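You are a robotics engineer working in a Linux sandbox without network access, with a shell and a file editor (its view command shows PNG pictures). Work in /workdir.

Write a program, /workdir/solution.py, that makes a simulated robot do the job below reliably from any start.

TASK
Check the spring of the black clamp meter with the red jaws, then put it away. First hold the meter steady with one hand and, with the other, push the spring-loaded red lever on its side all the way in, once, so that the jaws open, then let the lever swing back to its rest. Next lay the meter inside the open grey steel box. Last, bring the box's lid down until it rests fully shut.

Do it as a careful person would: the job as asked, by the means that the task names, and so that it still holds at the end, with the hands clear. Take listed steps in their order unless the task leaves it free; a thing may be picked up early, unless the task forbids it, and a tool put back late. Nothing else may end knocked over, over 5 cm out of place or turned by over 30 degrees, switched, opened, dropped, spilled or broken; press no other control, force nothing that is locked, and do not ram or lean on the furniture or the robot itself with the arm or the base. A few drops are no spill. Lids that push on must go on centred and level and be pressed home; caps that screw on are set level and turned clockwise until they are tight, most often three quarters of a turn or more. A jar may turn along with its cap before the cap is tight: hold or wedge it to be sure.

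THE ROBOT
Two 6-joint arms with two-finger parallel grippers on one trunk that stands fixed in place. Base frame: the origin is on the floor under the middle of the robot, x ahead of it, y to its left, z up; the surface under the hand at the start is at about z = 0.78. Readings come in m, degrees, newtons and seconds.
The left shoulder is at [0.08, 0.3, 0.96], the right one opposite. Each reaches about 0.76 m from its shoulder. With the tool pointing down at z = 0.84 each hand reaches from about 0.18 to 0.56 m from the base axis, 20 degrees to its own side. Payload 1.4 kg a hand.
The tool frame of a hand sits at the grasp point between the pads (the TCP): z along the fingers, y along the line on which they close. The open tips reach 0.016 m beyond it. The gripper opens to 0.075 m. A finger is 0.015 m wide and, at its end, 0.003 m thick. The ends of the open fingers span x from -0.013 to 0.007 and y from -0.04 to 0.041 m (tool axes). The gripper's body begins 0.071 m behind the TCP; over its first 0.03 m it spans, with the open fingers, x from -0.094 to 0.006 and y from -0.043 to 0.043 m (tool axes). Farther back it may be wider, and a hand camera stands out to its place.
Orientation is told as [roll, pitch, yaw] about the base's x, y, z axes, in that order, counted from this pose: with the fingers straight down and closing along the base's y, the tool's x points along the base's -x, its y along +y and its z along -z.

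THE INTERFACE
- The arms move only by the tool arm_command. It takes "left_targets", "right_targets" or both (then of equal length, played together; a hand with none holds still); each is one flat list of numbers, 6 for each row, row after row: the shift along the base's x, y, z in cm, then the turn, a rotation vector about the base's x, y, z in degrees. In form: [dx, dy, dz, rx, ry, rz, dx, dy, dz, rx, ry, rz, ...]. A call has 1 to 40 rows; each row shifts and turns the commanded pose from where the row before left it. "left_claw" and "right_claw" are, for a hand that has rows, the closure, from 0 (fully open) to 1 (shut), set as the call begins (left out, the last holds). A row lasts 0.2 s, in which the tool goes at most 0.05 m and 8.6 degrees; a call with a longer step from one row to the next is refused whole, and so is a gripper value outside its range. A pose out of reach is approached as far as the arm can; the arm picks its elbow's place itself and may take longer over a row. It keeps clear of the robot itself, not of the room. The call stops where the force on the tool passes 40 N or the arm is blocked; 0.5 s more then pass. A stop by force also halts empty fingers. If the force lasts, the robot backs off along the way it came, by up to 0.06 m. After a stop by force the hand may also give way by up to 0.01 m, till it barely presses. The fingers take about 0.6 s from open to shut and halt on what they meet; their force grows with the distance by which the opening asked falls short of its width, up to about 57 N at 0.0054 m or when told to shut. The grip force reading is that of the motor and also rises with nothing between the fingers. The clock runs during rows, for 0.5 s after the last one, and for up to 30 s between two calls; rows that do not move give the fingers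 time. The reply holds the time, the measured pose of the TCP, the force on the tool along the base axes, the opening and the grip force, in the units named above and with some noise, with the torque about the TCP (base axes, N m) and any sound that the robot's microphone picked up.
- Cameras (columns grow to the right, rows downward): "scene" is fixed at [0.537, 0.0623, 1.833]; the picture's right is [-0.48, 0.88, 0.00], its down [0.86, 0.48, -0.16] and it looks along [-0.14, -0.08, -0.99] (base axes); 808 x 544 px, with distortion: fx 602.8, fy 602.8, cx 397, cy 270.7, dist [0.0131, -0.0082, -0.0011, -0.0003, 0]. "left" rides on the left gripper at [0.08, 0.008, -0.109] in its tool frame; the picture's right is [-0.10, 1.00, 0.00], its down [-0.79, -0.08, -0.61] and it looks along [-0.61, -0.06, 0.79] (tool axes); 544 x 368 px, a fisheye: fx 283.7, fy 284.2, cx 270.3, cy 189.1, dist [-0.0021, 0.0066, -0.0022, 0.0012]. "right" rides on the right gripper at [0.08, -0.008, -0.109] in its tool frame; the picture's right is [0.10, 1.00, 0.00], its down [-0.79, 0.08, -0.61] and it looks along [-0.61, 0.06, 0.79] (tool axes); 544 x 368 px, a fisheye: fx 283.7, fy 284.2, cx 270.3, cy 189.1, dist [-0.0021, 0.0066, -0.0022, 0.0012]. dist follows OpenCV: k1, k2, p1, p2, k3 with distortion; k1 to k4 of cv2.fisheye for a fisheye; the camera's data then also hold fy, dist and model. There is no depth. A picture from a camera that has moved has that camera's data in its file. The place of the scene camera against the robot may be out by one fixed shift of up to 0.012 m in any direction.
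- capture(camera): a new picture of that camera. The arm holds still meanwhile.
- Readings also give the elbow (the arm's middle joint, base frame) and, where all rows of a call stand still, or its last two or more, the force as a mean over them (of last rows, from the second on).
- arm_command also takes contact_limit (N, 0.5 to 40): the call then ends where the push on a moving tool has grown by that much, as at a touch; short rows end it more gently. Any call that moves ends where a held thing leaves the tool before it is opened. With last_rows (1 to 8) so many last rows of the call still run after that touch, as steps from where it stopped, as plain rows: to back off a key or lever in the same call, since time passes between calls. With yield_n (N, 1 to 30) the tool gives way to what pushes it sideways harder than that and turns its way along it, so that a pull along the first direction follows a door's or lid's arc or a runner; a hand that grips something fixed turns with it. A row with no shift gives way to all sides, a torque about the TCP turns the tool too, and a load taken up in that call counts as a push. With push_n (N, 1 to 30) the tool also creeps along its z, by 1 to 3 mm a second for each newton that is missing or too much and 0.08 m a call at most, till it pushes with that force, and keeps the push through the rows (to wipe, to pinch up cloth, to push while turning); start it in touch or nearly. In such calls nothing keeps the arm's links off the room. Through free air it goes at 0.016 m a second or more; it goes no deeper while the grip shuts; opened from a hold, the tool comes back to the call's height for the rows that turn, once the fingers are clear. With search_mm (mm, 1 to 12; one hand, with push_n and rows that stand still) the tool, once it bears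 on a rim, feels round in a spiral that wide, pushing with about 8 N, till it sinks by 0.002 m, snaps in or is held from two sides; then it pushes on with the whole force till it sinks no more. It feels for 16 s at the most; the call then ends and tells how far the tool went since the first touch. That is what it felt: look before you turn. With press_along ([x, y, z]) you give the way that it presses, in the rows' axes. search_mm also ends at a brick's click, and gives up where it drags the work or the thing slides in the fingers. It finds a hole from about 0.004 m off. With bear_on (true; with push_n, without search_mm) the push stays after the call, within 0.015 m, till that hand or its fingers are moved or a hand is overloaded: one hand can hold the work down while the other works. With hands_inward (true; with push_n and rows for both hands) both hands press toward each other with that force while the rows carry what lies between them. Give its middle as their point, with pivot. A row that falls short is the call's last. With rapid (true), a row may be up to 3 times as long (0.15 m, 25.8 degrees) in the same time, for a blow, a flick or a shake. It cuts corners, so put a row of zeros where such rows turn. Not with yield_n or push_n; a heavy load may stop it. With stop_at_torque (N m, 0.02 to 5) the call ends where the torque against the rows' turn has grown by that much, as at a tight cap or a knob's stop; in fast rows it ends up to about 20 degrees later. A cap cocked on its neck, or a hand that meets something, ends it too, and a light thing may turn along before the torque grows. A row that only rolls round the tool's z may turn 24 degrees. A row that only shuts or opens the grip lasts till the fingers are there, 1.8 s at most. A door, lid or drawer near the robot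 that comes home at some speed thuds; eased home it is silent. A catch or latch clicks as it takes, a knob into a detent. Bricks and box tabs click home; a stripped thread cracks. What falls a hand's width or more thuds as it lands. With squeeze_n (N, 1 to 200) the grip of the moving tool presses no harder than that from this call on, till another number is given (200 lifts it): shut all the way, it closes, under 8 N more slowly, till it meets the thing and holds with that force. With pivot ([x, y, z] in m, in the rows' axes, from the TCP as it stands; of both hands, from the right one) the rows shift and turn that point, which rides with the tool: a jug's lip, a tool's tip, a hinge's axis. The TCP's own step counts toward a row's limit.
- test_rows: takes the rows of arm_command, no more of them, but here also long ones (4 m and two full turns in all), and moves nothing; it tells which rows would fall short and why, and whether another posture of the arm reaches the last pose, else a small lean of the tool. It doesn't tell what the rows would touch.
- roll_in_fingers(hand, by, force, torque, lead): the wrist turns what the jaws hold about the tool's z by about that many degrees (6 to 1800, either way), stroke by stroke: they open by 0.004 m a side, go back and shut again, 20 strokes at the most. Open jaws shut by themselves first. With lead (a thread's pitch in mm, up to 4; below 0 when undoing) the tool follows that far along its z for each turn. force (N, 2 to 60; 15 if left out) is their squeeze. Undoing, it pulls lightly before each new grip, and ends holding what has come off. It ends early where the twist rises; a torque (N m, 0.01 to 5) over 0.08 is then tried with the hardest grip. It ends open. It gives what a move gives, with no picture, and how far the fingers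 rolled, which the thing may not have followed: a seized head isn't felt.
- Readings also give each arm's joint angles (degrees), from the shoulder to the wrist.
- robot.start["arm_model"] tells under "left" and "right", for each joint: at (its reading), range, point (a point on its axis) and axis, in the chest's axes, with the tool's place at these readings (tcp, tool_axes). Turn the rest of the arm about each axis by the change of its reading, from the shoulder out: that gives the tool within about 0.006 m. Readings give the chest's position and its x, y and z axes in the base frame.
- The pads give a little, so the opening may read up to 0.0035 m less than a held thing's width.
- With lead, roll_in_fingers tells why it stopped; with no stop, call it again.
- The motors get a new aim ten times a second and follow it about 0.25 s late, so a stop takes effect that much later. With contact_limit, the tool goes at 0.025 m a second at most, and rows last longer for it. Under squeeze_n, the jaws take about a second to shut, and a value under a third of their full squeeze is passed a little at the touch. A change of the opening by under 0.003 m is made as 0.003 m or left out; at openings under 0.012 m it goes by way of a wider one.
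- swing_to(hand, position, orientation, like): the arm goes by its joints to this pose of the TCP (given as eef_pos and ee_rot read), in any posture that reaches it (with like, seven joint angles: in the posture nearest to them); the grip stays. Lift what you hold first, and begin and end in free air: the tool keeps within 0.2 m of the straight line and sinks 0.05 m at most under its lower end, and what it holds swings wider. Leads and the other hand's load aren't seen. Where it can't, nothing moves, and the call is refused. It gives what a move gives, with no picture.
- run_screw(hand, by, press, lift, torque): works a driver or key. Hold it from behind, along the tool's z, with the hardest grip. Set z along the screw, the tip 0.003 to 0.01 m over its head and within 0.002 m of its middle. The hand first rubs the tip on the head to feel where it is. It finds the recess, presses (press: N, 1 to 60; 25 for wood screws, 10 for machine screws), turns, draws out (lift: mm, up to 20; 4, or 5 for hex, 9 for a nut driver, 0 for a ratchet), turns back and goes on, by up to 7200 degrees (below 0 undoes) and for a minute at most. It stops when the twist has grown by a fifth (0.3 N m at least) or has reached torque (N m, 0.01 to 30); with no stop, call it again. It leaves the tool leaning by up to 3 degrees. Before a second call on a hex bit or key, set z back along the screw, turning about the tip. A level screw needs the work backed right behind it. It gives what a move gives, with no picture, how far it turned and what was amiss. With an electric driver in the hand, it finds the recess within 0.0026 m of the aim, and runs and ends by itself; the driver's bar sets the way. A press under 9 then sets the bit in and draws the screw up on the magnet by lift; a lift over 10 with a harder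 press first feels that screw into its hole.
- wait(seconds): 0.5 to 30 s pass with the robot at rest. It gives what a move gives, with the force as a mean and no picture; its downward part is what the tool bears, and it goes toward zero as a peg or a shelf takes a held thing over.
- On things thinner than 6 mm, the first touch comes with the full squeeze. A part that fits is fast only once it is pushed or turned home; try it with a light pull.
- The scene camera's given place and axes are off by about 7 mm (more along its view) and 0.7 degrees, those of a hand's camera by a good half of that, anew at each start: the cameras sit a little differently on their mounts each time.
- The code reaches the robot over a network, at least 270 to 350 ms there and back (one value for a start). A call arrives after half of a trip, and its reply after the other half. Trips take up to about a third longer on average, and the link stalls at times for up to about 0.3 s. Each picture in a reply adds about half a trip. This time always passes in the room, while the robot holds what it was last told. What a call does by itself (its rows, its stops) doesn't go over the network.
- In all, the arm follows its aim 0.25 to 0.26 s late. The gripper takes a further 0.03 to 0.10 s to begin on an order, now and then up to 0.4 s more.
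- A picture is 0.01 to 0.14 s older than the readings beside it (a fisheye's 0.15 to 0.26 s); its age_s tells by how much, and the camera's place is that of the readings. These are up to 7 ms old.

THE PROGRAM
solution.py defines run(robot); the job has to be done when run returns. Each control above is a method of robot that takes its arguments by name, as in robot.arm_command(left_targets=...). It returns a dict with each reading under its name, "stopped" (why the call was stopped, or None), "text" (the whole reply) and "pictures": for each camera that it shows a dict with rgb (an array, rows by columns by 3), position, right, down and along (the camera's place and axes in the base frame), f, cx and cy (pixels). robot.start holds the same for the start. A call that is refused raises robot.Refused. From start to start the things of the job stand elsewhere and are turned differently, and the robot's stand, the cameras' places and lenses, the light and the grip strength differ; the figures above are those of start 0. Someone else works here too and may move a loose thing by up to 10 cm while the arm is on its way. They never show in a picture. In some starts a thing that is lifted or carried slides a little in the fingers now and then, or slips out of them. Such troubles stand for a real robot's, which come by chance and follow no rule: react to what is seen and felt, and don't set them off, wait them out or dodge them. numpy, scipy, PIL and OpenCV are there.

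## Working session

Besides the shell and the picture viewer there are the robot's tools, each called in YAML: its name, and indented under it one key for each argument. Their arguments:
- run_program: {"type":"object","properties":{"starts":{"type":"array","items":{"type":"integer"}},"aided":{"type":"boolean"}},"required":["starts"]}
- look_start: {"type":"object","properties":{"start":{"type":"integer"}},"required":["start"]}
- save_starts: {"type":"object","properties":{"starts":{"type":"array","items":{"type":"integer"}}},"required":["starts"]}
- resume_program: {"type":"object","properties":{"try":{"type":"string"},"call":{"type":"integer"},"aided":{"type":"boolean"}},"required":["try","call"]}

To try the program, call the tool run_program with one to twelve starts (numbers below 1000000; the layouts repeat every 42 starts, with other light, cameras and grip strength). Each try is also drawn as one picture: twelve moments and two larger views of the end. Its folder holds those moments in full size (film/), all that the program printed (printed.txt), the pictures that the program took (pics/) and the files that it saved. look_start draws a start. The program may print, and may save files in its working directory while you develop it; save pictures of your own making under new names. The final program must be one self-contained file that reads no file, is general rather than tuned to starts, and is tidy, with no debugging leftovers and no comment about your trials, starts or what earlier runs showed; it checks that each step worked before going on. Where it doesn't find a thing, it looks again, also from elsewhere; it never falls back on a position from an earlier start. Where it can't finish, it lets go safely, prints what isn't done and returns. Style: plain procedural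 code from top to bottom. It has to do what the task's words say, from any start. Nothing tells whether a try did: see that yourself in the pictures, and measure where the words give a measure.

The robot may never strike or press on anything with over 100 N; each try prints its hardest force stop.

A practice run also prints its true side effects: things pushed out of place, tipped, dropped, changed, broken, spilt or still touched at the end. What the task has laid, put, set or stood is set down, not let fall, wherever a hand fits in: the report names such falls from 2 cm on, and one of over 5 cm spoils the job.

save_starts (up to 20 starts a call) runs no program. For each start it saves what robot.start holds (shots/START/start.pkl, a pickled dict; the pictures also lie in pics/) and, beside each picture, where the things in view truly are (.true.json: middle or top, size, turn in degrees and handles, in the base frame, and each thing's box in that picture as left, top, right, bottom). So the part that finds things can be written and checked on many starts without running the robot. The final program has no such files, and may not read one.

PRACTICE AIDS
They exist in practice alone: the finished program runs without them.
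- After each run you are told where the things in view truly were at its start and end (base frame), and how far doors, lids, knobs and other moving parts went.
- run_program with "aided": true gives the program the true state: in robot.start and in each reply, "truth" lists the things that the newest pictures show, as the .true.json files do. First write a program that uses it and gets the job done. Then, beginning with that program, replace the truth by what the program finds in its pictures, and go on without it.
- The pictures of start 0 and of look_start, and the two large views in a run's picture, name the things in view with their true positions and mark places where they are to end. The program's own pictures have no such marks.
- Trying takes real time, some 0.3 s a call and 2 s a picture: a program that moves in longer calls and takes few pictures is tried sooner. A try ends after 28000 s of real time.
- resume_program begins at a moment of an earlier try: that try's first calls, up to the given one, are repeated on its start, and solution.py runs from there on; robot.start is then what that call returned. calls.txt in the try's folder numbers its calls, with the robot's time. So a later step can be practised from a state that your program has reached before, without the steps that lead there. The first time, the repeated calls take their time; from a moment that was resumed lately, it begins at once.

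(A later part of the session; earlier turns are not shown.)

```bash
cd /workdir/dev; cat parts/70_robot* parts/80_task*; cat lev.py pics.py show.py ed.py
```

```text
# ---------------------------------------------------------------- moving
# Each hand keeps how far it is turned off its reading (twist), the meter's pose in its fingers (load), the aims
# by which it has come to press on something (strain) and where its camera sits (mount).

link = {"robot": None, "reading": None, "doubt": None}
hands = {hand: {"twist": np.zeros(3), "lead": np.zeros(6), "strain": [], "load": None, "mount": None,
                "mount_match": 0.0} for hand in SIDE}
# Friction keeps each joint at least this many degrees behind its aim, so the aim is set ahead by as much.
JOINT_LAG = np.array([0.15, 0.55, 0.35, 0.22, 0.22, 0.15])
PARK = np.array([-55.0, 0, 112, 48, 90, 0])


class Setback(Exception):
    """A step did not work; the hands let go and the job is taken up again from what is seen."""


def reading(hand, name):
    return link["reading"][f"{hand}_{name}"]


def read_tool(hand):
    turn = Rotation.from_euler("xyz", reading(hand, "ee_rot"), degrees=True).as_matrix()
    return pose(turn, reading(hand, "eef_pos") + offsets[hand]) @ DOWN


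def tool(hand):
    return read_tool(hand) @ spin(*hands[hand]["twist"])


def as_read(hand, T):
    """The reading at which the tool is truly at T. The turn is made good only as far as the joints allow."""
    options = T @ spin(*np.outer(-hands[hand]["twist"], np.linspace(1, 0, 5)))
    room = joint_room(joints_for(hand, options) + [0, 0, 4, 0, 0, 0])
    return options[np.argmax(np.minimum(room, 0))]


def arm_now(hand):
    return body_balls(hand, np.delete(reading(hand, "joint angles"), 2), hand_balls(reading(hand, "finger_gap")))


def command(hand, rows, **options):
    """Plays the rows. Gives how many of them were reached, or raises a Setback if the robot stopped."""
    reply = link["robot"].arm_command(**{f"{hand}_targets": [float(v) for v in np.ravel(rows)]}, **options)
    link["reading"] = reply
    if reply["stopped"]:
        hands[hand].update(lead=np.zeros(6), strain=[])
        raise Setback(f"the {hand} hand was stopped ({reply['stopped']})")
    short = re.search(r"out of reach.*?row (\d+)", reply["text"])
    return int(short[1]) - 1 if short else len(rows)


def rows_along(way):
    return np.c_[100 * np.diff(way[:, :3, 3], axis=0), spin_of(way[1:] @ inverse(way[:-1]))]


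def glide(hand, poses, step, **options):
    """Moves the tool through the poses, easing in and out, by at most step in a row."""
    way = [read_tool(hand)]
    for T in poses:
        way += list(line(way[-1], as_read(hand, T), 0.01, 3))
    effort = np.cumsum([0] + [max(np.divide(apart(A, B), (step, 5.5))) + 1e-9 for A, B in zip(way, way[1:])])
    pace = np.array([1 / 3])
    while pace.sum() < effort[-1]:
        k = np.arange(len(pace) + 1) + 1
        pace = np.minimum(np.minimum(k, k[::-1]) / 3, 1)
    marks = np.cumsum(np.r_[0, pace]) * effort[-1] / pace.sum()
    q = np.stack([np.interp(marks, effort, joint) for joint in joints_for(hand, np.array(way)).T], 1)
    lead = [hands[hand]["lead"]]
    for change in np.diff(q, axis=0):
        lead.append(np.clip(lead[-1] + 3 * change, -JOINT_LAG, JOINT_LAG))
    hands[hand]["lead"], rows = lead[-1], rows_along(arm_at(hand, q + lead)[0])
    for first in range(0, len(rows), 40):
        part = rows[first:first + 40]
        if command(hand, part, **options) < len(part):
            raise Setback(f"the {hand} hand cannot reach that far")


def try_glide(hand, poses, step, **options):
    try:
        glide(hand, poses, step, **options)
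    except Setback as trouble:
        print("Note:", trouble)


def move(hand, T, within=0.003):
    """Moves the tool straight to T and takes up the lag of the soft joints."""
    for _ in range(3):
        if not near(read_tool(hand), as_read(hand, T), within, 500 * within):
            glide(hand, [T], 0.012)


def strain(hand, T, force):
    """Sets the hand's aim so that it presses with this force when its tool is at T, or as hard as it is allowed to."""
    aims = hands[hand]["strain"] or [read_tool(hand)]
    aim = arm_at(hand, straining(hand, as_read(hand, T), force).clip(JOINT_LOW - 1, JOINT_HIGH + 1))[0]
    way = np.array([aims[-1], *line(aims[-1], aim, 0.005, 2), aim])
    hands[hand]["strain"] = [aims[0], way[command(hand, rows_along(way))]]


def ease(hand):
    if hands[hand]["strain"]:
        (slack, aim), hands[hand]["strain"] = hands[hand]["strain"], []
        command(hand, rows_along(np.array([aim, *line(aim, slack, 0.005, 2)])))


def moving_balls(hand):
    balls, load = hand_balls(reading(hand, "finger_gap")), hands[hand]["load"]
    return balls if load is None else np.vstack([balls, place_balls(load, METER_BALLS)])


def travel(hand, T, within=0.004):
    """Moves the tool to T round all that is in the way."""
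    empty = hands[hand]["load"] is None
    way = route(hand, tool(hand), T, moving_balls(hand), obstacles(empty), arm_now(OTHER[hand])[::2], not empty)
    if way is None:
        raise Setback(f"the {hand} hand has no free way")
    glide(hand, way, 0.03 if empty else 0.022)
    move(hand, T, within)


def set_fingers(hand, closure):
    if abs(reading(hand, "finger_gap") - OPEN * (1 - closure)) > 0.002:
        command(hand, np.zeros((1, 6)), **{f"{hand}_claw": closure})


def park(hand):
    """Takes the empty hand away from the things and out of the scene camera's way."""
    T = arm_at(hand, PARK)[0]
    if not near(tool(hand), T, 0.06, 20):
        if min(clearance(arm_now(hand), obstacles(True)), lowest(arm_now(hand)) - TABLE - 0.02) < 0.035:
            try_glide(hand, [way_out(hand, tool(hand), moving_balls(hand), obstacles(True), arm_now(OTHER[hand])[::2])], 0.015)
        travel(hand, T, within=0.04)
    set_fingers(hand, 0)


# ---------------------------------------------------------------- looking

MODELS = {"meter": METER, "box": BOX}


def given_camera(picture):
    axes = np.array([picture["right"], picture["down"], picture["along"]]).T
    return pose(Rotation.from_matrix(axes).as_matrix(), picture["position"])


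def find_mount(hand, picture):
    """Works out from the outline of the open fingers where the hand's camera truly sits."""
    if hands[hand]["mount_match"] < 0.9 and reading(hand, "finger_gap") > 0.07:
        view = make_view(picture, shift(*offsets[hand]) @ given_camera(picture), np.zeros((0, 4)))
        found = locate(view, fingers_model(reading(hand, "finger_gap")), read_tool(hand), 0,
                       (0.003, 0.003, 0.006, 0.2, 0.2, 0.2, 0.1), view["camera"], span=8)
        if found["match"] >= hands[hand]["mount_match"]:
            hands[hand].update(mount=inverse(found["pose"]) @ view["camera"], mount_match=found["match"])


def look(camera, past_load=False):
    """A new view from that camera. With past_load, the meter in its fingers counts as part of the robot."""
    picture = link["robot"].capture(camera=camera)["pictures"][camera]
    balls = [arm_now(hand) + [0, 0, 0, 0.012 if camera == "scene" else 0.003] for hand in SIDE if hand != camera]
    if camera == "scene":
        return make_view(picture, given_camera(picture), np.vstack(balls))
    find_mount(camera, picture)
    own = [finger_balls(reading(camera, "finger_gap")), PALM_BALLS]
    if past_load and hands[camera]["load"] is not None:
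        own.append(place_balls(hands[camera]["load"], METER_BALLS + [0, 0, 0, 0.004]))
    balls.append(place_balls(tool(camera), np.vstack(own) + [0, 0, 0, 0.002]))
    return make_view(picture, tool(camera) @ hands[camera]["mount"], np.vstack(balls))


def best_of(fits):
    return max(fits, key=lambda found: found["score"])


def in_box(T):
    return bool(np.all(abs((inverse(world["box"]) @ T)[:2, 3]) < BOX_BASE[1][:2]))


def resting(name, T):
    """The pose put level at the height at which the thing rests there."""
    if name == "box":
        return levelled(T, TABLE)
    return levelled(T, METER_Z + 0.004 * (world["box"] is not None and in_box(T)))


def survey(names, camera="scene"):
    """Looks over the bench. Gives the names of the things that were not seen; they stay where they were last seen."""
    view, missing = look(camera), []
    if camera == "scene":
        world["edge"] = bench_edge(view)
    for name in names:
        def fit_at(T):
            return locate(view, MODELS[name], resting(name, T), world["lid"] * (name == "box"),
                          (0.01, 0.01, 0.004, 1, 1, 5, 0.1), span=8)

        fits = [] if world[name] is None else [fit_at(world[name])]
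        if not fits or fits[0]["match"] < 0.7:
            middle, half = shift(0.48, 0, METER_Z), (0.24, 0.46)
            fits += map(fit_at, search_box(view, middle, half, world["lid"]) if name == "box"
                        else search_meter(view, middle, half, range(0, 360, 8)))
        found = best_of(fits)
        if found["match"] > 0.55 and found["points"] > 80:
            world[name] = resting(name, found["pose"])
        else:
            missing.append(name)
    return missing


def hand_error(hand, name, seen):
    """The offset and the twist of the hand that make the thing, which its camera sees so, lie where it is known to."""
    true_tool = world[name] @ inverse(seen) @ tool(hand)
    return offsets[hand] + (true_tool - tool(hand))[:3, 3], spin_of(inverse(read_tool(hand)) @ true_tool)


def adopt(hand, offset, twist):
    offsets[hand], hands[hand]["twist"] = offset, twist
    if not hands[OTHER[hand]]["twist"].any():
        offsets[OTHER[hand]] = offset * [1, 1, 0]


def spot(hand, name, held=False):
    """Looks at a resting thing with the hand's camera, to learn exactly how the hand stands to it.

    A large surprise means that either the thing was moved or the hand is far off; the next survey tells which.
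    """
    view = look(hand, past_load=True)

    model, angle = (METER, 0) if name == "meter" else (BOX_CLOSE, world["lid"])

    def fit_at(T):
        return locate(view, model, T, angle, (0.008, 0.008, 0.006, 3, 3, 4, 0.1), shift(*tool(hand)[:3, 3]), span=12)

    found = fit_at(world[name])
    if found["match"] < 0.7 and name == "meter" and not held:
        found = best_of([found, *map(fit_at, search_meter(view, world[name], (0.06, 0.06), range(0, 360, 8)))])
    if found["match"] < 0.5 or found["points"] < 40:
        raise Setback(f"the {hand} hand does not see the {name}")
    offset, twist = hand_error(hand, name, found["pose"])
    if np.linalg.norm(offset) > 0.06 or np.linalg.norm(twist) > 11:
        raise Setback(f"the {name} is not where it was")
    if np.linalg.norm((offset - offsets[hand])[:2]) > 0.022 and not held:
        link["doubt"] = name, world[name], (hand, offset, twist)
        raise Setback(f"the {name} is not where it was expected")
    adopt(hand, offset, twist)


def settle_doubt():
    if link["doubt"]:
        name, before, error = link["doubt"]
        if near(world[name], before, 0.006, 3):
            adopt(*error)
    link["doubt"] = None


def gripping(hand):
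    return abs(reading(hand, "finger_gap") - HELD_GAP) < 0.006 and reading(hand, "grasp_force") > 8


def check_load(hand):
    """Measures how the meter lies in the fingers."""
    if not gripping(hand):
        raise Setback("the meter is not between the fingers")
    found = locate(look(hand), METER, tool(hand) @ hands[hand]["load"], 0, (0.008, 0.002, 0.006, 1.5, 8, 1.5, 0.1),
                   tool(hand), span=12)
    if found["match"] > 0.5:
        hands[hand]["load"] = inverse(tool(hand)) @ found["pose"]


def lever_angle(holder):
    """How far the lever and the jaw on it stand from their rest, by the camera that shows them best; else nan."""
    fits, held = [], tool(holder) @ hands[holder]["load"]
    for camera, T in ((OTHER[holder], world["meter"]), (holder, held), ("scene", held)):
        view = look(camera)
        fits.append(best_of(locate(view, METER, T, angle, (0.004, 0.004, 0.003, 1.5, 1.5, 2, 5), span=8)
                            for angle in (0, 12, 24)))
    found = max(fits, key=lambda found: found["moving"] * found["match"])
    return found["angle"] if found["moving"] > 8 and found["match"] > 0.45 else np.nan


def lid_angle(hand):
    """How far the lid stands open, as the hand beside it sees it."""
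    view = look(hand)
    return best_of(locate(view, BOX_CLOSE, world["box"], angle, (0.005, 0.005, 0.005, 2, 2, 2, 3),
                          shift(*tool(hand)[:3, 3]), span=12) for angle in (0, 8, 16, LID_OPEN))["angle"]
# ---------------------------------------------------------------- the job

done = {"checked": False, "sprang back": False, "laid": False, "shut": False}


def take(hand, approach, grip):
    """Shuts the hand's fingers on the meter where it lies."""
    high = OVER_BOX if in_box(world["meter"]) else HOVER
    travel(hand, shift(0, 0, high) @ world["meter"] @ approach, within=0.01)
    for _ in range(2):
        spot(hand, "meter")
        move(hand, shift(0, 0, 0.034) @ world["meter"] @ approach)
    glide(hand, [world["meter"] @ approach], 0.008, contact_limit=20)
    spot(hand, "meter")
    if not near(tool(hand), world["meter"] @ approach, 0.012, 10):
        raise Setback("the fingers did not get round the meter")
    move(hand, world["meter"] @ approach)
    set_fingers(hand, 1)
    hands[hand]["load"] = inverse(grip) @ shift(*(world["meter"] @ approach - tool(hand))[:3, 3] @ world["meter"][:3, :3])
    check_load(hand)


def release(hand, up):
    if gripping(hand):
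        world["meter"] = resting("meter", tool(hand) @ hands[hand]["load"])
    hands[hand]["load"] = None
    set_fingers(hand, 0)
    try_glide(hand, [shift(0, 0, up) @ tool(hand)], 0.012)


def push_lever(holder, push):
    """Presses the other hand's shut fingers ever harder on the lever until it is all the way in, then draws back."""
    pusher = OTHER[holder]
    rest, angles = np.nan_to_num(lever_angle(holder)), []
    for force in (0, 8, 12, 16, 20, 24):
        strain(pusher, world["meter"] @ push, force * world["meter"][:3, 1])
        if force > 10:
            angles.append(lever_angle(holder) - rest)
    done["checked"] = bool(np.isnan(angles[-1]) or np.nanmax(angles) > 0.75 * LEVER_TRAVEL)
    ease(pusher)
    move(pusher, world["meter"] @ PUSH_START @ push, within=0.006)
    done["sprang back"] = not lever_angle(holder) - rest > 6


def check_spring(holder, grip, push):
    """One hand presses the meter to the bench; the other pushes the lever in once and lets it come back."""
    pusher = OTHER[holder]
    take(holder, grip, grip)
    strain(holder, tool(holder), -18 * UP)
    travel(pusher, world["meter"] @ PUSH_HOVER @ push, within=0.01)
    spot(pusher, "meter", held=True)
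    set_fingers(pusher, 1)
    for up in (0.016, 0, 0):
        move(pusher, world["meter"] @ shift(0, 0, up) @ PUSH_START @ push)
        spot(pusher, "meter", held=True)
    if not gripping(holder):
        raise Setback("the meter is not between the fingers")
    push_lever(holder, push)
    move(pusher, world["meter"] @ PUSH_HOVER @ push, within=0.01)
    park(pusher)
    ease(holder)
    release(holder, HOVER)
    if not done["checked"]:
        raise Setback("the lever did not go in")


def lay(hand, grip, target):
    """Brings the held meter over the target, sets it down there and lets go."""
    def tool_at(up):
        meter = target @ grip @ hands[hand]["load"]
        rise = lowest(place_balls(target, METER_BALLS)) - lowest(place_balls(meter, METER_BALLS))
        return shift(*(target - meter)[:2, 3], rise + up) @ target @ grip

    boxed = in_box(target)
    high = OVER_BOX if boxed else 0.022
    travel(hand, tool_at(high))
    check_load(hand)
    for _ in range(2 * boxed):
        spot(hand, "box")
        move(hand, tool_at(high))
    glide(hand, [tool_at(0.012)], 0.008, contact_limit=20)
    move(hand, tool_at(0.012), within=0.005)
    glide(hand, [tool_at(-0.008)], 0.005, contact_limit=20)
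    if (tool(hand) - tool_at(0))[2, 3] > 0.01:
        try_glide(hand, [tool_at(high)], 0.012)
        raise Setback("the meter met something on its way down")
    release(hand, OVER_BOX if boxed else HOVER)
    done["laid"] = boxed


def carry(hand, approach, grip, target):
    """Takes the meter to the target; if it cannot be laid there, it is put back."""
    take(hand, approach, grip)
    home = world["meter"]
    move(hand, shift(0, 0, OVER_BOX if in_box(home) else 0.022) @ tool(hand), within=0.008)
    check_load(hand)
    try:
        lay(hand, grip, target)
    except Setback:
        if hands[hand]["load"] is not None and gripping(hand):
            lay(hand, grip, home @ approach @ inverse(grip))
        raise


def shut_lid():
    """Takes the lid's edge between the open fingers, tips it forward and lets it down."""
    plan = plan_lid()
    if plan is None:
        raise Setback("neither hand can reach the lid")
    hand, way = plan[:2]
    travel(hand, world["box"] @ way[0] @ shift(0, 0, -0.015), within=0.01)
    for _ in range(2):
        spot(hand, "box")
        move(hand, world["box"] @ way[0])
    glide(hand, [world["box"] @ way[1]], 0.01, contact_limit=20)
    glide(hand, world["box"] @ way[2:-1], 0.012)
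    world["lid"] = 0
    glide(hand, [shift(*(world["box"] @ (way[-1] - way[-2]))[:3, 3]) @ tool(hand)], 0.004)
    done["shut"] = lid_angle(hand) < 4


def stand_back():
    """Lets go of everything and takes both hands away."""
    for hand in sorted(SIDE, key=lambda hand: hands[hand]["load"] is not None):
        ease(hand)
        if hands[hand]["load"] is not None:
            if gripping(hand):
                height = lowest(place_balls(tool(hand), moving_balls(hand))) - TABLE
                try_glide(hand, [shift(0, 0, -height - 0.005) @ tool(hand)], 0.005, contact_limit=12)
            release(hand, 0.04)
        park(hand)


def next_move():
    """Looks at the bench and does the next part of the job."""
    if survey(["box", "meter"]):
        raise Setback("the meter or the box is not to be seen")
    settle_doubt()
    if done["laid"] and in_box(world["meter"]):
        return shut_lid()
    step = next_step(done["checked"])
    if step is None:
        raise Setback("neither hand can take the meter")
    return check_spring(*step[1:4]) if step[0] == "check" else carry(*step[1:5])


def run(robot):
    link.update(robot=robot, reading=robot.start)
    for hand in SIDE:
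        find_mount(hand, robot.start["pictures"][hand])
    survey(["box", "meter"])
    for _ in range(12):
        try:
            stand_back()
            if done["shut"]:
                break
            next_move()
        except (Setback, robot.Refused) as trouble:
            print("Setback:", trouble)
    print(done)
"""lev.py RUN [k]: the k-th lever push of a run"""
import sys,glob,re
for d in sorted(glob.glob(f'/workdir/runs/{sys.argv[1]}*')):
    T=open(d+'/trace.txt').read().split('\n');k=int(sys.argv[2]) if len(sys.argv)>2 else 0
    I=[i for i,l in enumerate(T) if l.startswith('== check')]
    J=[i for i in I if any(l.startswith('  angle') for l in T[i:([j for j in I if j>i]+[len(T)])[0]])]
    if len(J)<=k: continue
    i=J[k];print(d[14:],T[i]);end=([j for j in range(i+1,len(T)) if T[j].startswith('==')]+[len(T)])[0]
    A=[j for j in range(i,end) if T[j].startswith('  angle')];fits=[];last='';cap=''
    for l in T[A[0]-8:A[-1]+1]:
        if ' cap ' in l: cap=l.split('lever ')[1].split(' B ')[0].replace('lid 105.0 ','');n=l.split()[0]
        elif l.startswith('  fit'): fits.append(' '.join(l.split()[3:6]))
        elif l.startswith('  angle'): print(' ',n,last,'| true',cap,'|',' ; '.join(fits[-3:]),'|',l.split('at')[1]);fits=[];last=''
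        elif re.match(r'\d+ t',l): last='F'+l.split('F')[1].split('gap')[0]+('REFUSED' if 'out of reach' in l else '')+('thud' if 'thud' in l else '')
"""pics.py RUN n[:x0,y0,x1,y1] ... raw captures, brightened"""
from show import *
L={e['n']:e for e in get(sys.argv[1])};ims=[]
for a in sys.argv[2:]:
    n,_,c=a.partition(':');e=L[int(n)]
    im=e['reply']['pictures'][e['kw']['camera']]['rgb'][:,:,::-1].copy()
    if c: x0,y0,x1,y1=map(int,c.split(','));im=im[y0:y1,x0:x1]
    im=cv2.resize(np.uint8(255*(im/255.)**0.6),(544,368),interpolation=cv2.INTER_CUBIC)
    cv2.putText(im,'%s lever %s lid %s'%(n,e['truth'].get('lever'),e['truth'].get('lid')),(5,360),0,0.6,(255,255,0),1,cv2.LINE_AA);ims.append(im)
sheet(ims,min(3,len(ims)))
"""show.py run [n n n...] : captures of a run with best fits"""
from lib import *
import sys
def get(run):
    d=glob.glob(f'/workdir/runs/{run}*')[0]
    L=pickle.load(open(d+'/log.pkl','rb'))
    for e in L:
        for p in e['reply'].get('pictures',{}).values():
            if p['rgb'].ndim<3: p['rgb']=cv2.imdecode(p['rgb'],1)
    return L
def restore(e):
    world.clear();world.update(pickle.loads(e['world']));hands.update(pickle.loads(e['hands']));link['reading']=e['reading'];offsets.update(e['shift'])
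    class R:
        def capture(s,camera): return e['reply']
    link['robot']=R()
    return look(e['kw']['camera'])
if __name__=='__main__':
    L=get(sys.argv[1]);ns=[int(a) for a in sys.argv[2:]];ims=[]
    for e in L:
        if e['name']!='capture' or (ns and e['n'] not in ns): continue
        v=restore(e);items=[];txt=''
        for name in ('meter','box'):
            F=[f for f in e.get('fits',[]) if f[0]==name]
            if F:
                _,v['camera'],f=max(F,key=lambda f:f[2]['score']);items.append((BOX_CLOSE if name=='box' and e['kw']['camera']!='scene' else MODELS[name],f['pose'],f['angle'],(0,255,0) if name=='meter' else (0,255,255)));txt+=' %s %.2f/%d'%(name,f['match'],f['points'])
        im=draw(v,items,1,os.environ.get('MASK','0')=='1')
        if im.shape[0]!=368: im=cv2.resize(im,(544,368),interpolation=cv2.INTER_AREA)
        cv2.putText(im,'%d %s'%(e['n'],e['kw']['camera'])+txt,(5,360),0,0.55,(255,255,0),1,cv2.LINE_AA);ims.append(im)
    sheet(ims,min(len(ims),4 if len(ims)>9 else 3))
def sub(f,a,b,n=1):
    p='/workdir/dev/'+(f if not f[0].isdigit() else 'parts/'+f)
    s=open(p).read(); assert s.count(a)>=1,(f,a); open(p,'w').write(s.replace(a,b) if n==0 else s.replace(a,b,n))
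def between_(f,a,b,new):
    p='/workdir/dev/'+(f if not f[0].isdigit() else 'parts/'+f)
    s=open(p).read(); i=s.index(a); j=len(s) if b is None else s.index(b,i); open(p,'w').write(s[:i]+new+s[j:])
```

```bash
cd /workdir/dev; python lev.py 017; python lev.py 012; python lev.py 013; cat ../shots/0/pics/*scene.true.json | head -c 3000; ls ../runs
```

```text
017_start0 == check left g[13] p[21] 9.6 from (473 -79 795 y16)
  57  | true -0.0 M (474 -79 795 y16) 0 | 0.78/144 a0.3 mv21 ; 0.93/132 a-0.0 mv24 ; 0.95/133 a-0.1 mv66 |  [-11.8 -69.2   5.9]
  63 F [ -2.2 -10.    0.5]  | true 20.1 M (473 -74 795 y18) 0 | 0.88/74 a24.0 mv0 ; 0.90/107 a23.8 mv3 ; 0.87/85 a14.2 mv25 |  [-23.3 -32.7   2.3]
  67 F [ -0.7 -10.    0.7]  | true 19.6 M (471 -69 795 y19) 0 | 0.56/72 a0.0 mv0 ; 0.90/107 a23.2 mv3 ; 0.95/82 a20.0 mv30 |  [-23.  -26.7   2.5]
  71 F [ -2.3 -12.7   1.4]  | true 19.4 M (469 -63 795 y20) 0 | 0.15/59 a24.0 mv0 ; 0.90/106 a24.1 mv2 ; 0.96/93 a19.0 mv34 |  [-23.  -24.2   2.7]
  75 F [  0.2 -12.3  -0.1]  | true 19.7 M (468 -54 796 y21) 2 | 0.07/69 a24.0 mv0 ; 0.91/103 a0.9 mv2 ; 0.83/94 a13.6 mv26 |  [-21.4 -10.4   3.3]
  79 F [-7.1 -1.3  1.8]  | true -0.0 M (471 -57 797 y19) 3 | 0.53/139 a0.6 mv7 ; 0.91/132 a0.4 mv24 ; 0.93/146 a0.2 mv69 |  [-15.7 -64.2   4.4]
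017_start10 == check left g[10] p[7] 5.4 from (368 -104 795 y-121)
  51  | true -0.0 M (386 -112 795 y-119) 0 | 0.72/155 a1.7 mv42 ; 0.82/121 a-0.3 mv14 ; 0.96/108 a-1.5 mv53 |  [  1.4 -67.    3.4]
  57 F [-5.9  5.5 -0.7]  | true 17.2 M (391 -115 795 y-117) 0 | 0.71/135 a13.6 mv29 ; 0.90/92 a23.9 mv0 ; 0.89/72 a19.3 mv16 |  [ -3.  -34.8   3.7]
  61 F [-7.9  5.4 -2.5]  | true 17.7 M (395 -117 795 y-116) 0 | 0.68/135 a12.7 mv30 ; 0.90/90 a0.0 mv0 ; 0.80/80 a13.1 mv19 |  [ -2.1 -30.1   4. ]
  65 F [-8.8  5.  -6.1]  | true 20.8 M (399 -120 796 y-115) 1 | 0.62/128 a17.5 mv22 ; 0.90/89 a12.0 mv0 ; 0.98/78 a20.6 mv22 |  [ -1.5 -22.9   5.4]
  69 F [-7.5  4.4 -3.5]  | true 21.6 M (406 -126 799 y-114) 3 | 0.02/126 a24.0 mv0 ; 0.91/88 a0.0 mv0 ; 0.99/73 a20.3 mv22 |  [  2.1 -13.3   7.6]
  73 F [1.1 0.5 1.2]  | true -0.0 M (400 -123 797 y-118) 3 | 0.38/149 a5.5 mv15 ; 0.82/120 a2.6 mv15 ; 0.99/105 a-1.6 mv54 |  [ -0.3 -64.9   2.5]
017_start3 == check right g[4] p[31] 12.6 from (466 -251 795 y-166)
  55  | true -0.0 M (465 -249 795 y-166) 0 | 0.88/107 a0.8 mv13 ; 0.92/122 a0.3 mv17 ; 0.73/63 a-0.4 mv46 |  [ -0.1 -72.1  12.8]
  61 F [-1.1  9.5  1.4]  | true -0.0 M (466 -252 795 y-165) 0 | 0.96/50 a0.3 mv5 ; 0.89/107 a1.5 mv7 ; 0.00/0 a0.0 mv0 |  [ -6.  -40.2  21.1]
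  65 F [-2.  11.5  0.3]  | true -0.0 M (467 -259 795 y-165) 0 | 0.83/53 a2.3 mv8 ; 0.93/108 a0.3 mv9 ; 0.00/0 a0.0 mv0 |  [ -1.5 -33.3  25. ]
  69 F [-2.8  4.2 -0.6]  | true -0.0 M (467 -262 795 y-166) 0 | 0.90/170 a0.3 mv61 ; 0.76/33 a0.0 mv0 ; 0.00/3 a12.0 mv0 |  [42.2 21.1 69.4]
  73 F [-0.2  3.4 -3.5]  | true -0.0 M (467 -262 795 y-166) 0 | 0.89/172 a0.3 mv58 ; 0.66/84 a24.0 mv0 ; 0.00/2 a12.0 mv0 |  [45.  23.7 70.6]
  78 F [ 2.  -5.  -3.2]  | true -0.0 M (467 -260 795 y-167) 0 | 0.78/129 a2.0 mv26 ; 0.93/121 a0.2 mv17 ; 0.79/71 a0.3 mv56 |  [ -1.  -77.8  10.7]
012_start10 == check right g[10] p[7] 7.7 from (423 -86 795 y135)
  28  | true -0.0 M (437 -92 795 y135) 0 | 0.60/133 a0.0 mv36 ; 0.88/122 a0.9 mv19 ; 0.61/133 a0.0 mv37 |  [-10.6 -68.9   5.7]
  31 F [ 3.9 -1.5  0.8]  | true -0.0 M (437 -92 795 y135) 0 | 0.91/108 a1.3 mv13 ; 0.61/136 a0.3 mv37 |  [-11.3 -59.7   2.4]
  34 F [ 6.6 -0.7  1.6]  | true -0.0 M (437 -92 795 y135) 0 | 0.90/108 a1.6 mv12 ; 0.61/132 a0.3 mv38 |  [-11.7 -58.4   2.6]
  37 F [ 6.5 -1.   2.3]  | true 0.4 M (437 -92 795 y135) 0 | 0.92/97 a1.5 mv4 ; 0.61/127 a0.5 mv39 |  [-13.6 -52.2   3.1]
  40 F [7.3 2.4 1.5]  | true 0.7 M (437 -92 795 y135) 0 | 0.94/93 a-0.2 mv2 ; 0.67/127 a1.1 mv43 |  [-13.7 -50.7   3.5]
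  43 F [8.1 1.9 2.7]  | true 3.1 M (436 -92 795 y135) 0 | 0.96/80 a0.0 mv0 ; 0.67/122 a3.5 mv41 |  [-15.  -47.9   4. ]
  46 F [7.1 0.8 1.5]  | true 21.2 M (436 -93 795 y135) 0 | 0.99/60 a0.0 mv0 ; 0.65/101 a21.5 mv30 |  [-20.4 -34.2   5.1]
  49 F [8.9 2.3 2. ]  | true 21.5 M (435 -93 795 y135) 0 | 1.00/54 a0.0 mv0 ; 0.71/100 a22.2 mv30 |  [-20.4 -32.4   5.1]
  52 F [9.5 2.2 1.7]  | true 22.2 M (435 -93 795 y136) 0 | 1.00/38 a0.0 mv0 ; 0.70/98 a22.8 mv30 |  [-21.1 -30.2   5.7]
  55 F [8.8 4.9 3. ]  | true 22.4 M (435 -94 795 y136) 0 | 1.00/14 a0.0 mv0 ; 0.68/98 a23.0 mv31 |  [-21.5 -29.    5.8]
  58 F [-6.6  2.2 -0.1]  | true -0.0 M (435 -94 795 y135) 0 | 0.89/125 a1.0 mv23 ; 0.65/126 a-0.0 mv37 |  [-12.5 -65.3   5.2]
013_start10 == check right g[7] p[25] 5.1 from (369 -78 795 y-151)
  47 F [-0.7  3.1  0.9]  | true -0.0 M (385 -86 795 y-149) 0 | 0.72/110 a-0.0 mv41 ; 0.73/113 a0.0 mv41 ; 0.75/111 a0.3 mv41 |  [ -6.4 -72.4   5.3]
  49 F [-1.5  3.2  1.8]  | true -0.0 M (385 -86 795 y-149) 0 | 0.82/82 a2.1 mv22 |  [ -6.7 -61.7   6.7]
  51 F [-3.9  5.7  4.1]  | true 0.1 M (385 -86 795 y-149) 0 | 0.82/67 a1.8 mv12 |  [ -7.1 -57.8   4.3]
  53 F [-7.9 10.1  7.2]  | true 0.5 M (385 -86 795 y-149) 0 | 0.82/65 a1.3 mv12 |  [ -6.9 -57.4   4.1]
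  56 F [-9.  12.3 10.8]  | true 1.1 M (385 -86 795 y-149) 0 | 0.78/62 a0.6 mv10 ; 0.94/105 a1.5 mv8 |  [ -7.3 -56.3   3.6]
  58 F [-10.7  13.4  14. ]  | true 1.7 M (385 -86 795 y-149) 0 | 0.85/62 a1.5 mv11 |  [ -6.1 -56.    3.8]
  60 F [-11.7  15.5  15.4]  | true 2.3 M (385 -86 795 y-149) 0 | 0.81/63 a0.7 mv11 |  [ -5.9 -55.7   3.8]
  63 F [-13.3  16.5  16.6]  | true 3.0 M (385 -86 795 y-148) 0 | 0.84/57 a0.9 mv8 ; 0.93/104 a2.9 mv8 |  [ -6.1 -54.6   3.2]
  66 F [-14.1  18.8  18.7]  | true 3.7 M (385 -86 795 y-148) 0 | 0.93/45 a0.4 mv5 ; 0.93/103 a3.3 mv7 |  [ -6.2 -53.2   2.8]
  69 F [-14.4  17.4  18.9]  | true 3.8 M (385 -86 795 y-148) 0 | 0.91/43 a0.6 mv1 ; 0.91/105 a3.2 mv8 |  [ -6.6 -53.1   2.7]
{"time_s": 0.0, "things": [{"name": "clamp meter", "centre": [0.496, -0.248, 0.795], "size": [0.175, 0.065, 0.03], "yaw": 83.0, "tilt": 0, "foot_top_z": [0.78, 0.81], "box": [207, 228, 299, 283]}, {"name": "clamp meter jaw lever", "centre": [0.527, -0.206, 0.795], "handles": [[0.539, -0.259, 0.795]], "moves": "turns", "axis": [0.0, 0.0, -1.0], "pivot": [0.521, -0.226, 0.795], "now": -0.0, "shut_open": [0.0, 24.0], "box": [234, 271, 291, 295]}, {"name": "cash box", "top": [0.568, 0.152, 0.784], "size": [0.229, 0.147], "yaw": 89.0}, {"name": "cash box lid", "centre": [0.438, 0.155, 0.914], "handles": [[0.431, 0.155, 1.0]], "moves": "turns", "axis": [-0.02, -1.0, 0.0], "pivot": [0.482, 0.154, 0.834], "now": 105.0, "shut_open": [0.0, 105.0], "box": [399, 280, 574, 402]}, {"name": "cash box", "centre": [0.568, 0.152, 0.806], "size": [0.25, 0.168, 0.053], "yaw": 89.0, "tilt": 0, "foot_top_z": [0.78, 0.833], "box": [347, 328, 527, 494]}, {"name": "bit case latch", "centre": [0.692, -0.411, 0.825], "handles": [[0.688, -0.412, 0.818]], "moves": "turns", "axis": [-0.11, 0.99, 0.0], "pivot":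 [0.692, -0.411, 0.834], "now": -0.0, "shut_open": [0.0, 100.0], "box": [99, 303, 118, 312]}, {"name": "bit case lid", "centre": [0.814, -0.397, 0.835], "handles": [[0.703, -0.46, 0.834]], "moves": "turns", "axis": [-0.11, 0.99, 0.0], "pivot": [0.932, -0.384, 0.828], "now": -0.0, "shut_open": [0.0, 100.0], "box": [-18, 279, 178, 478]}, {"name": "wooden bit case", "centre": [0.81, -0.398, 0.804], "size": [0.27, 0.242, 0.048], "yaw": -83.0, "tilt": 0, "foot_top_z": [0.78, 0.828], "box": [-18, 280, 188, 477]}]}003_start0
004_start10
005_start2
006_start10
007_start11
007_start3
008_start28
009_start10
010_start10
011_start10
012_start10
013_start10
014_start10
015_start10
016_start0
016_start10
016_start3
017_start0
017_start10
017_start3
```

```bash
cd /workdir/dev; grep -n "== check" -A75 ../runs/017_start0/trace.txt | sed -n 1,140p | cut -c1-170
```

```text
63:== check left g[13] p[21] 9.6 from (473 -79 795 y16)
64-34 t96 l 40  [281.4 103.8 975.7] F [ 0.3 -1.4  1.8] gap 75.1 
65-35 t100 l 11  [ 417.3 -103.   863.8] F [-2.5  3.7  0.5] gap 75.1 
66-36 cap left lever -0.0 lid 105.0 M (474 -80 795 y16) 0 B (568 152 780 y89) 0
67-  adopt left offset [ 2.2 13.4 -6.1] twist [ 2.2 -0.4  0.3] mount 0.90
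68-  fit 36 meter 0.99/215 a-0.0 mv53 n1
69-37 t102 l 4  [ 411.7 -107.3  838.3] F [ 0.4 -1.3  0.6] gap 75.1 
70-38 t103 l 2  [ 410.3 -109.8  839.7] F [ 1.7 -4.  -1.5] gap 75.1 
71-39 cap left lever -0.0 lid 105.0 M (474 -80 795 y16) 0 B (568 152 780 y89) 0
72-  adopt left offset [ 4.3 16.  -8.2] twist [ 2.7 -0.6  0.3] mount 0.90
73-  fit 39 meter 0.97/179 a0.0 mv35 n1
74-40 t106 l 2  [ 410.7 -111.6  843.5] F [ 0.1 -0.5 -1.7] gap 75.1 
75-41 t108 l 7  [ 409.  -113.3  818.4] F [0.1 0.4 0.6] gap 75.1 
76-42 cap left lever -0.0 lid 105.0 M (474 -80 795 y16) 0 B (568 152 780 y89) 0
77-  adopt left offset [ 4.8 16.4 -7.8] twist [ 2.6 -0.4  0.3] mount 0.90
78-  fit 42 meter 0.93/161 a0.0 mv25 n1
79-43 t111 l 3  [ 408.2 -112.2  807.8] F [-3.7  9.2  2.6] gap 75.1 
80-44 t112 l 1  [ 408.8 -112.1  808.3] F [-0.4 -0.2  1.4] gap 59.8 
81-45 cap left lever -0.0 lid 105.0 M (474 -80 795 y16) 0 B (568 152 780 y89) 0
82-  fit 45 meter 0.94/132 a-0.0 mv24 n1
83-  load [-62.1  -0.1   6. ] tilt 0.3
84-46 t119 l 23  [ 405.9 -111.3  802.1] F [-0.1 -1.3 19. ] gap 59.8 
85-47 t124 r 21  [ 490.5 -183.   850.4] F [-11.9  -1.   -0.1] gap 74.8 
86-48 cap right lever -0.0 lid 105.0 M (474 -79 795 y16) 0 B (568 152 780 y89) 0
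87-  adopt right offset [-1.9 -1.1 -2. ] twist [ 0.7  0.2 -1. ] mount 0.85
88-  fit 48 meter 0.84/160 a-0.0 mv43 n1
89-49 t126 r 1  [ 490.8 -182.5  850.5] F [-0.8 -0.3  0.5] gap 0.0 
90-50 t129 r 7  [ 480.7 -147.9  816.7] F [ 1.2 -0.4  0.5] gap 0.0 
91-51 cap right lever -0.0 lid 105.0 M (474 -79 795 y16) 0 B (568 152 780 y89) 0
92-  adopt right offset [-1.7 -2.  -1. ] twist [ 1.2  1.  -1.2] mount 0.85
93-  fit 51 meter 0.83/148 a0.0 mv20 n1
94-52 t131 r 3  [ 482.4 -146.5  802.1] F [4.5 0.1 0.1] gap 0.0 
95-53 cap right lever -0.0 lid 105.0 M (474 -79 795 y16) 0 B (568 152 780 y89) 0
96-  adopt right offset [-2.2 -2.  -1.2] twist [ 1.3  1.3 -1.4] mount 0.85
97-  fit 53 meter 0.77/147 a0.0 mv20 n1
98-54 cap right lever -0.0 lid 105.0 M (474 -79 795 y16) 0 B (568 152 780 y89) 0
99-  adopt right offset [-2.3 -2.1 -1.2] twist [ 1.4  1.3 -1.4] mount 0.85
100-  fit 54 meter 0.79/144 a0.0 mv21 n1
101-55 cap right lever -0.0 lid 105.0 M (474 -79 795 y16) 0 B (568 152 780 y89) 0
102-56 cap left lever -0.0 lid 105.0 M (474 -79 795 y16) 0 B (568 152 780 y89) 0
103-57 cap scene lever -0.0 lid 105.0 M (474 -79 795 y16) 0 B (568 152 780 y89) 0
104-  fit 55 meter 0.78/144 a0.3 mv21 n3
105-  fit 56 meter 0.93/132 a-0.0 mv24 n3
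106-  fit 57 meter 0.95/133 a-0.1 mv66 n3
107-  angle -0.1 pusher at [-11.8 -69.2   5.9]
108-58 t137 r 7  [ 474.4 -132.5  798.1] F [ 7.4 -2.4  2.7] gap 0.0 
109-59 t140 r 8  [ 463.1 -118.3  798.3] F [ 4.8 -4.9  2. ] gap 0.0 
110-60 t141 r 5  [ 461.4 -114.5  798.5] F [ -2.2 -10.    0.5] gap 0.0 
111-61 cap right lever 20.1 lid 105.0 M (473 -74 795 y18) 0 B (568 152 780 y89) 0
112-62 cap left lever 20.1 lid 105.0 M (473 -74 795 y18) 0 B (568 152 780 y89) 0
113-63 cap scene lever 20.1 lid 105.0 M (473 -74 795 y18) 0 B (568 152 780 y89) 0
114-  fit 61 meter 0.88/74 a24.0 mv0 n3
115-  fit 62 meter 0.90/107 a23.8 mv3 n3
116-  fit 63 meter 0.87/85 a14.2 mv25 n3
117-  angle 14.2 pusher at [-23.3 -32.7   2.3]
118-64 t146 r 5  [ 460.1 -108.7  798.7] F [ -0.7 -10.    0.7] gap 0.0 
119-65 cap right lever 19.6 lid 105.0 M (471 -69 795 y19) 0 B (568 152 780 y89) 0
120-66 cap left lever 19.6 lid 105.0 M (471 -69 795 y19) 0 B (568 152 780 y89) 0
121-67 cap scene lever 19.6 lid 105.0 M (471 -69 795 y19) 0 B (568 152 780 y89) 0
122-  fit 65 meter 0.56/72 a0.0 mv0 n3
123-  fit 66 meter 0.90/107 a23.2 mv3 n3
124-  fit 67 meter 0.95/82 a20.0 mv30 n3
125-  angle 20.0 pusher at [-23.  -26.7   2.5]
126-68 t150 r 5  [ 459.4 -106.3  798.9] F [ -2.3 -12.7   1.4] gap 0.0 
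127-69 cap right lever 19.4 lid 105.0 M (469 -64 795 y20) 0 B (568 152 780 y89) 0
128-70 cap left lever 19.4 lid 105.0 M (469 -64 795 y20) 0 B (568 152 780 y89) 0
129-71 cap scene lever 19.4 lid 105.0 M (469 -63 795 y20) 0 B (568 152 780 y89) 0
130-  fit 69 meter 0.15/59 a24.0 mv0 n3
131-  fit 70 meter 0.90/106 a24.1 mv2 n3
132-  fit 71 meter 0.96/93 a19.0 mv34 n3
133-  angle 19.0 pusher at [-23.  -24.2   2.7]
134-72 t154 r 5  [457.1 -92.6 799.5] F [  0.2 -12.3  -0.1] gap 0.0 
135-73 cap right lever 19.7 lid 105.0 M (468 -54 796 y21) 2 B (568 152 780 y89) 0
136-74 cap left lever 19.7 lid 105.0 M (468 -54 796 y21) 2 B (568 152 780 y89) 0
137-75 cap scene lever 19.7 lid 105.0 M (468 -54 796 y21) 2 B (568 152 780 y89) 0
138-  fit 73 meter 0.07/69 a24.0 mv0 n3
```

```bash
cd /workdir/dev; python pics.py 017_start0 55 56 57:250,250,480,406 61 62 63:250,250,480,406 69 70 71:250,250,480,406
```

```text
(no output)
```

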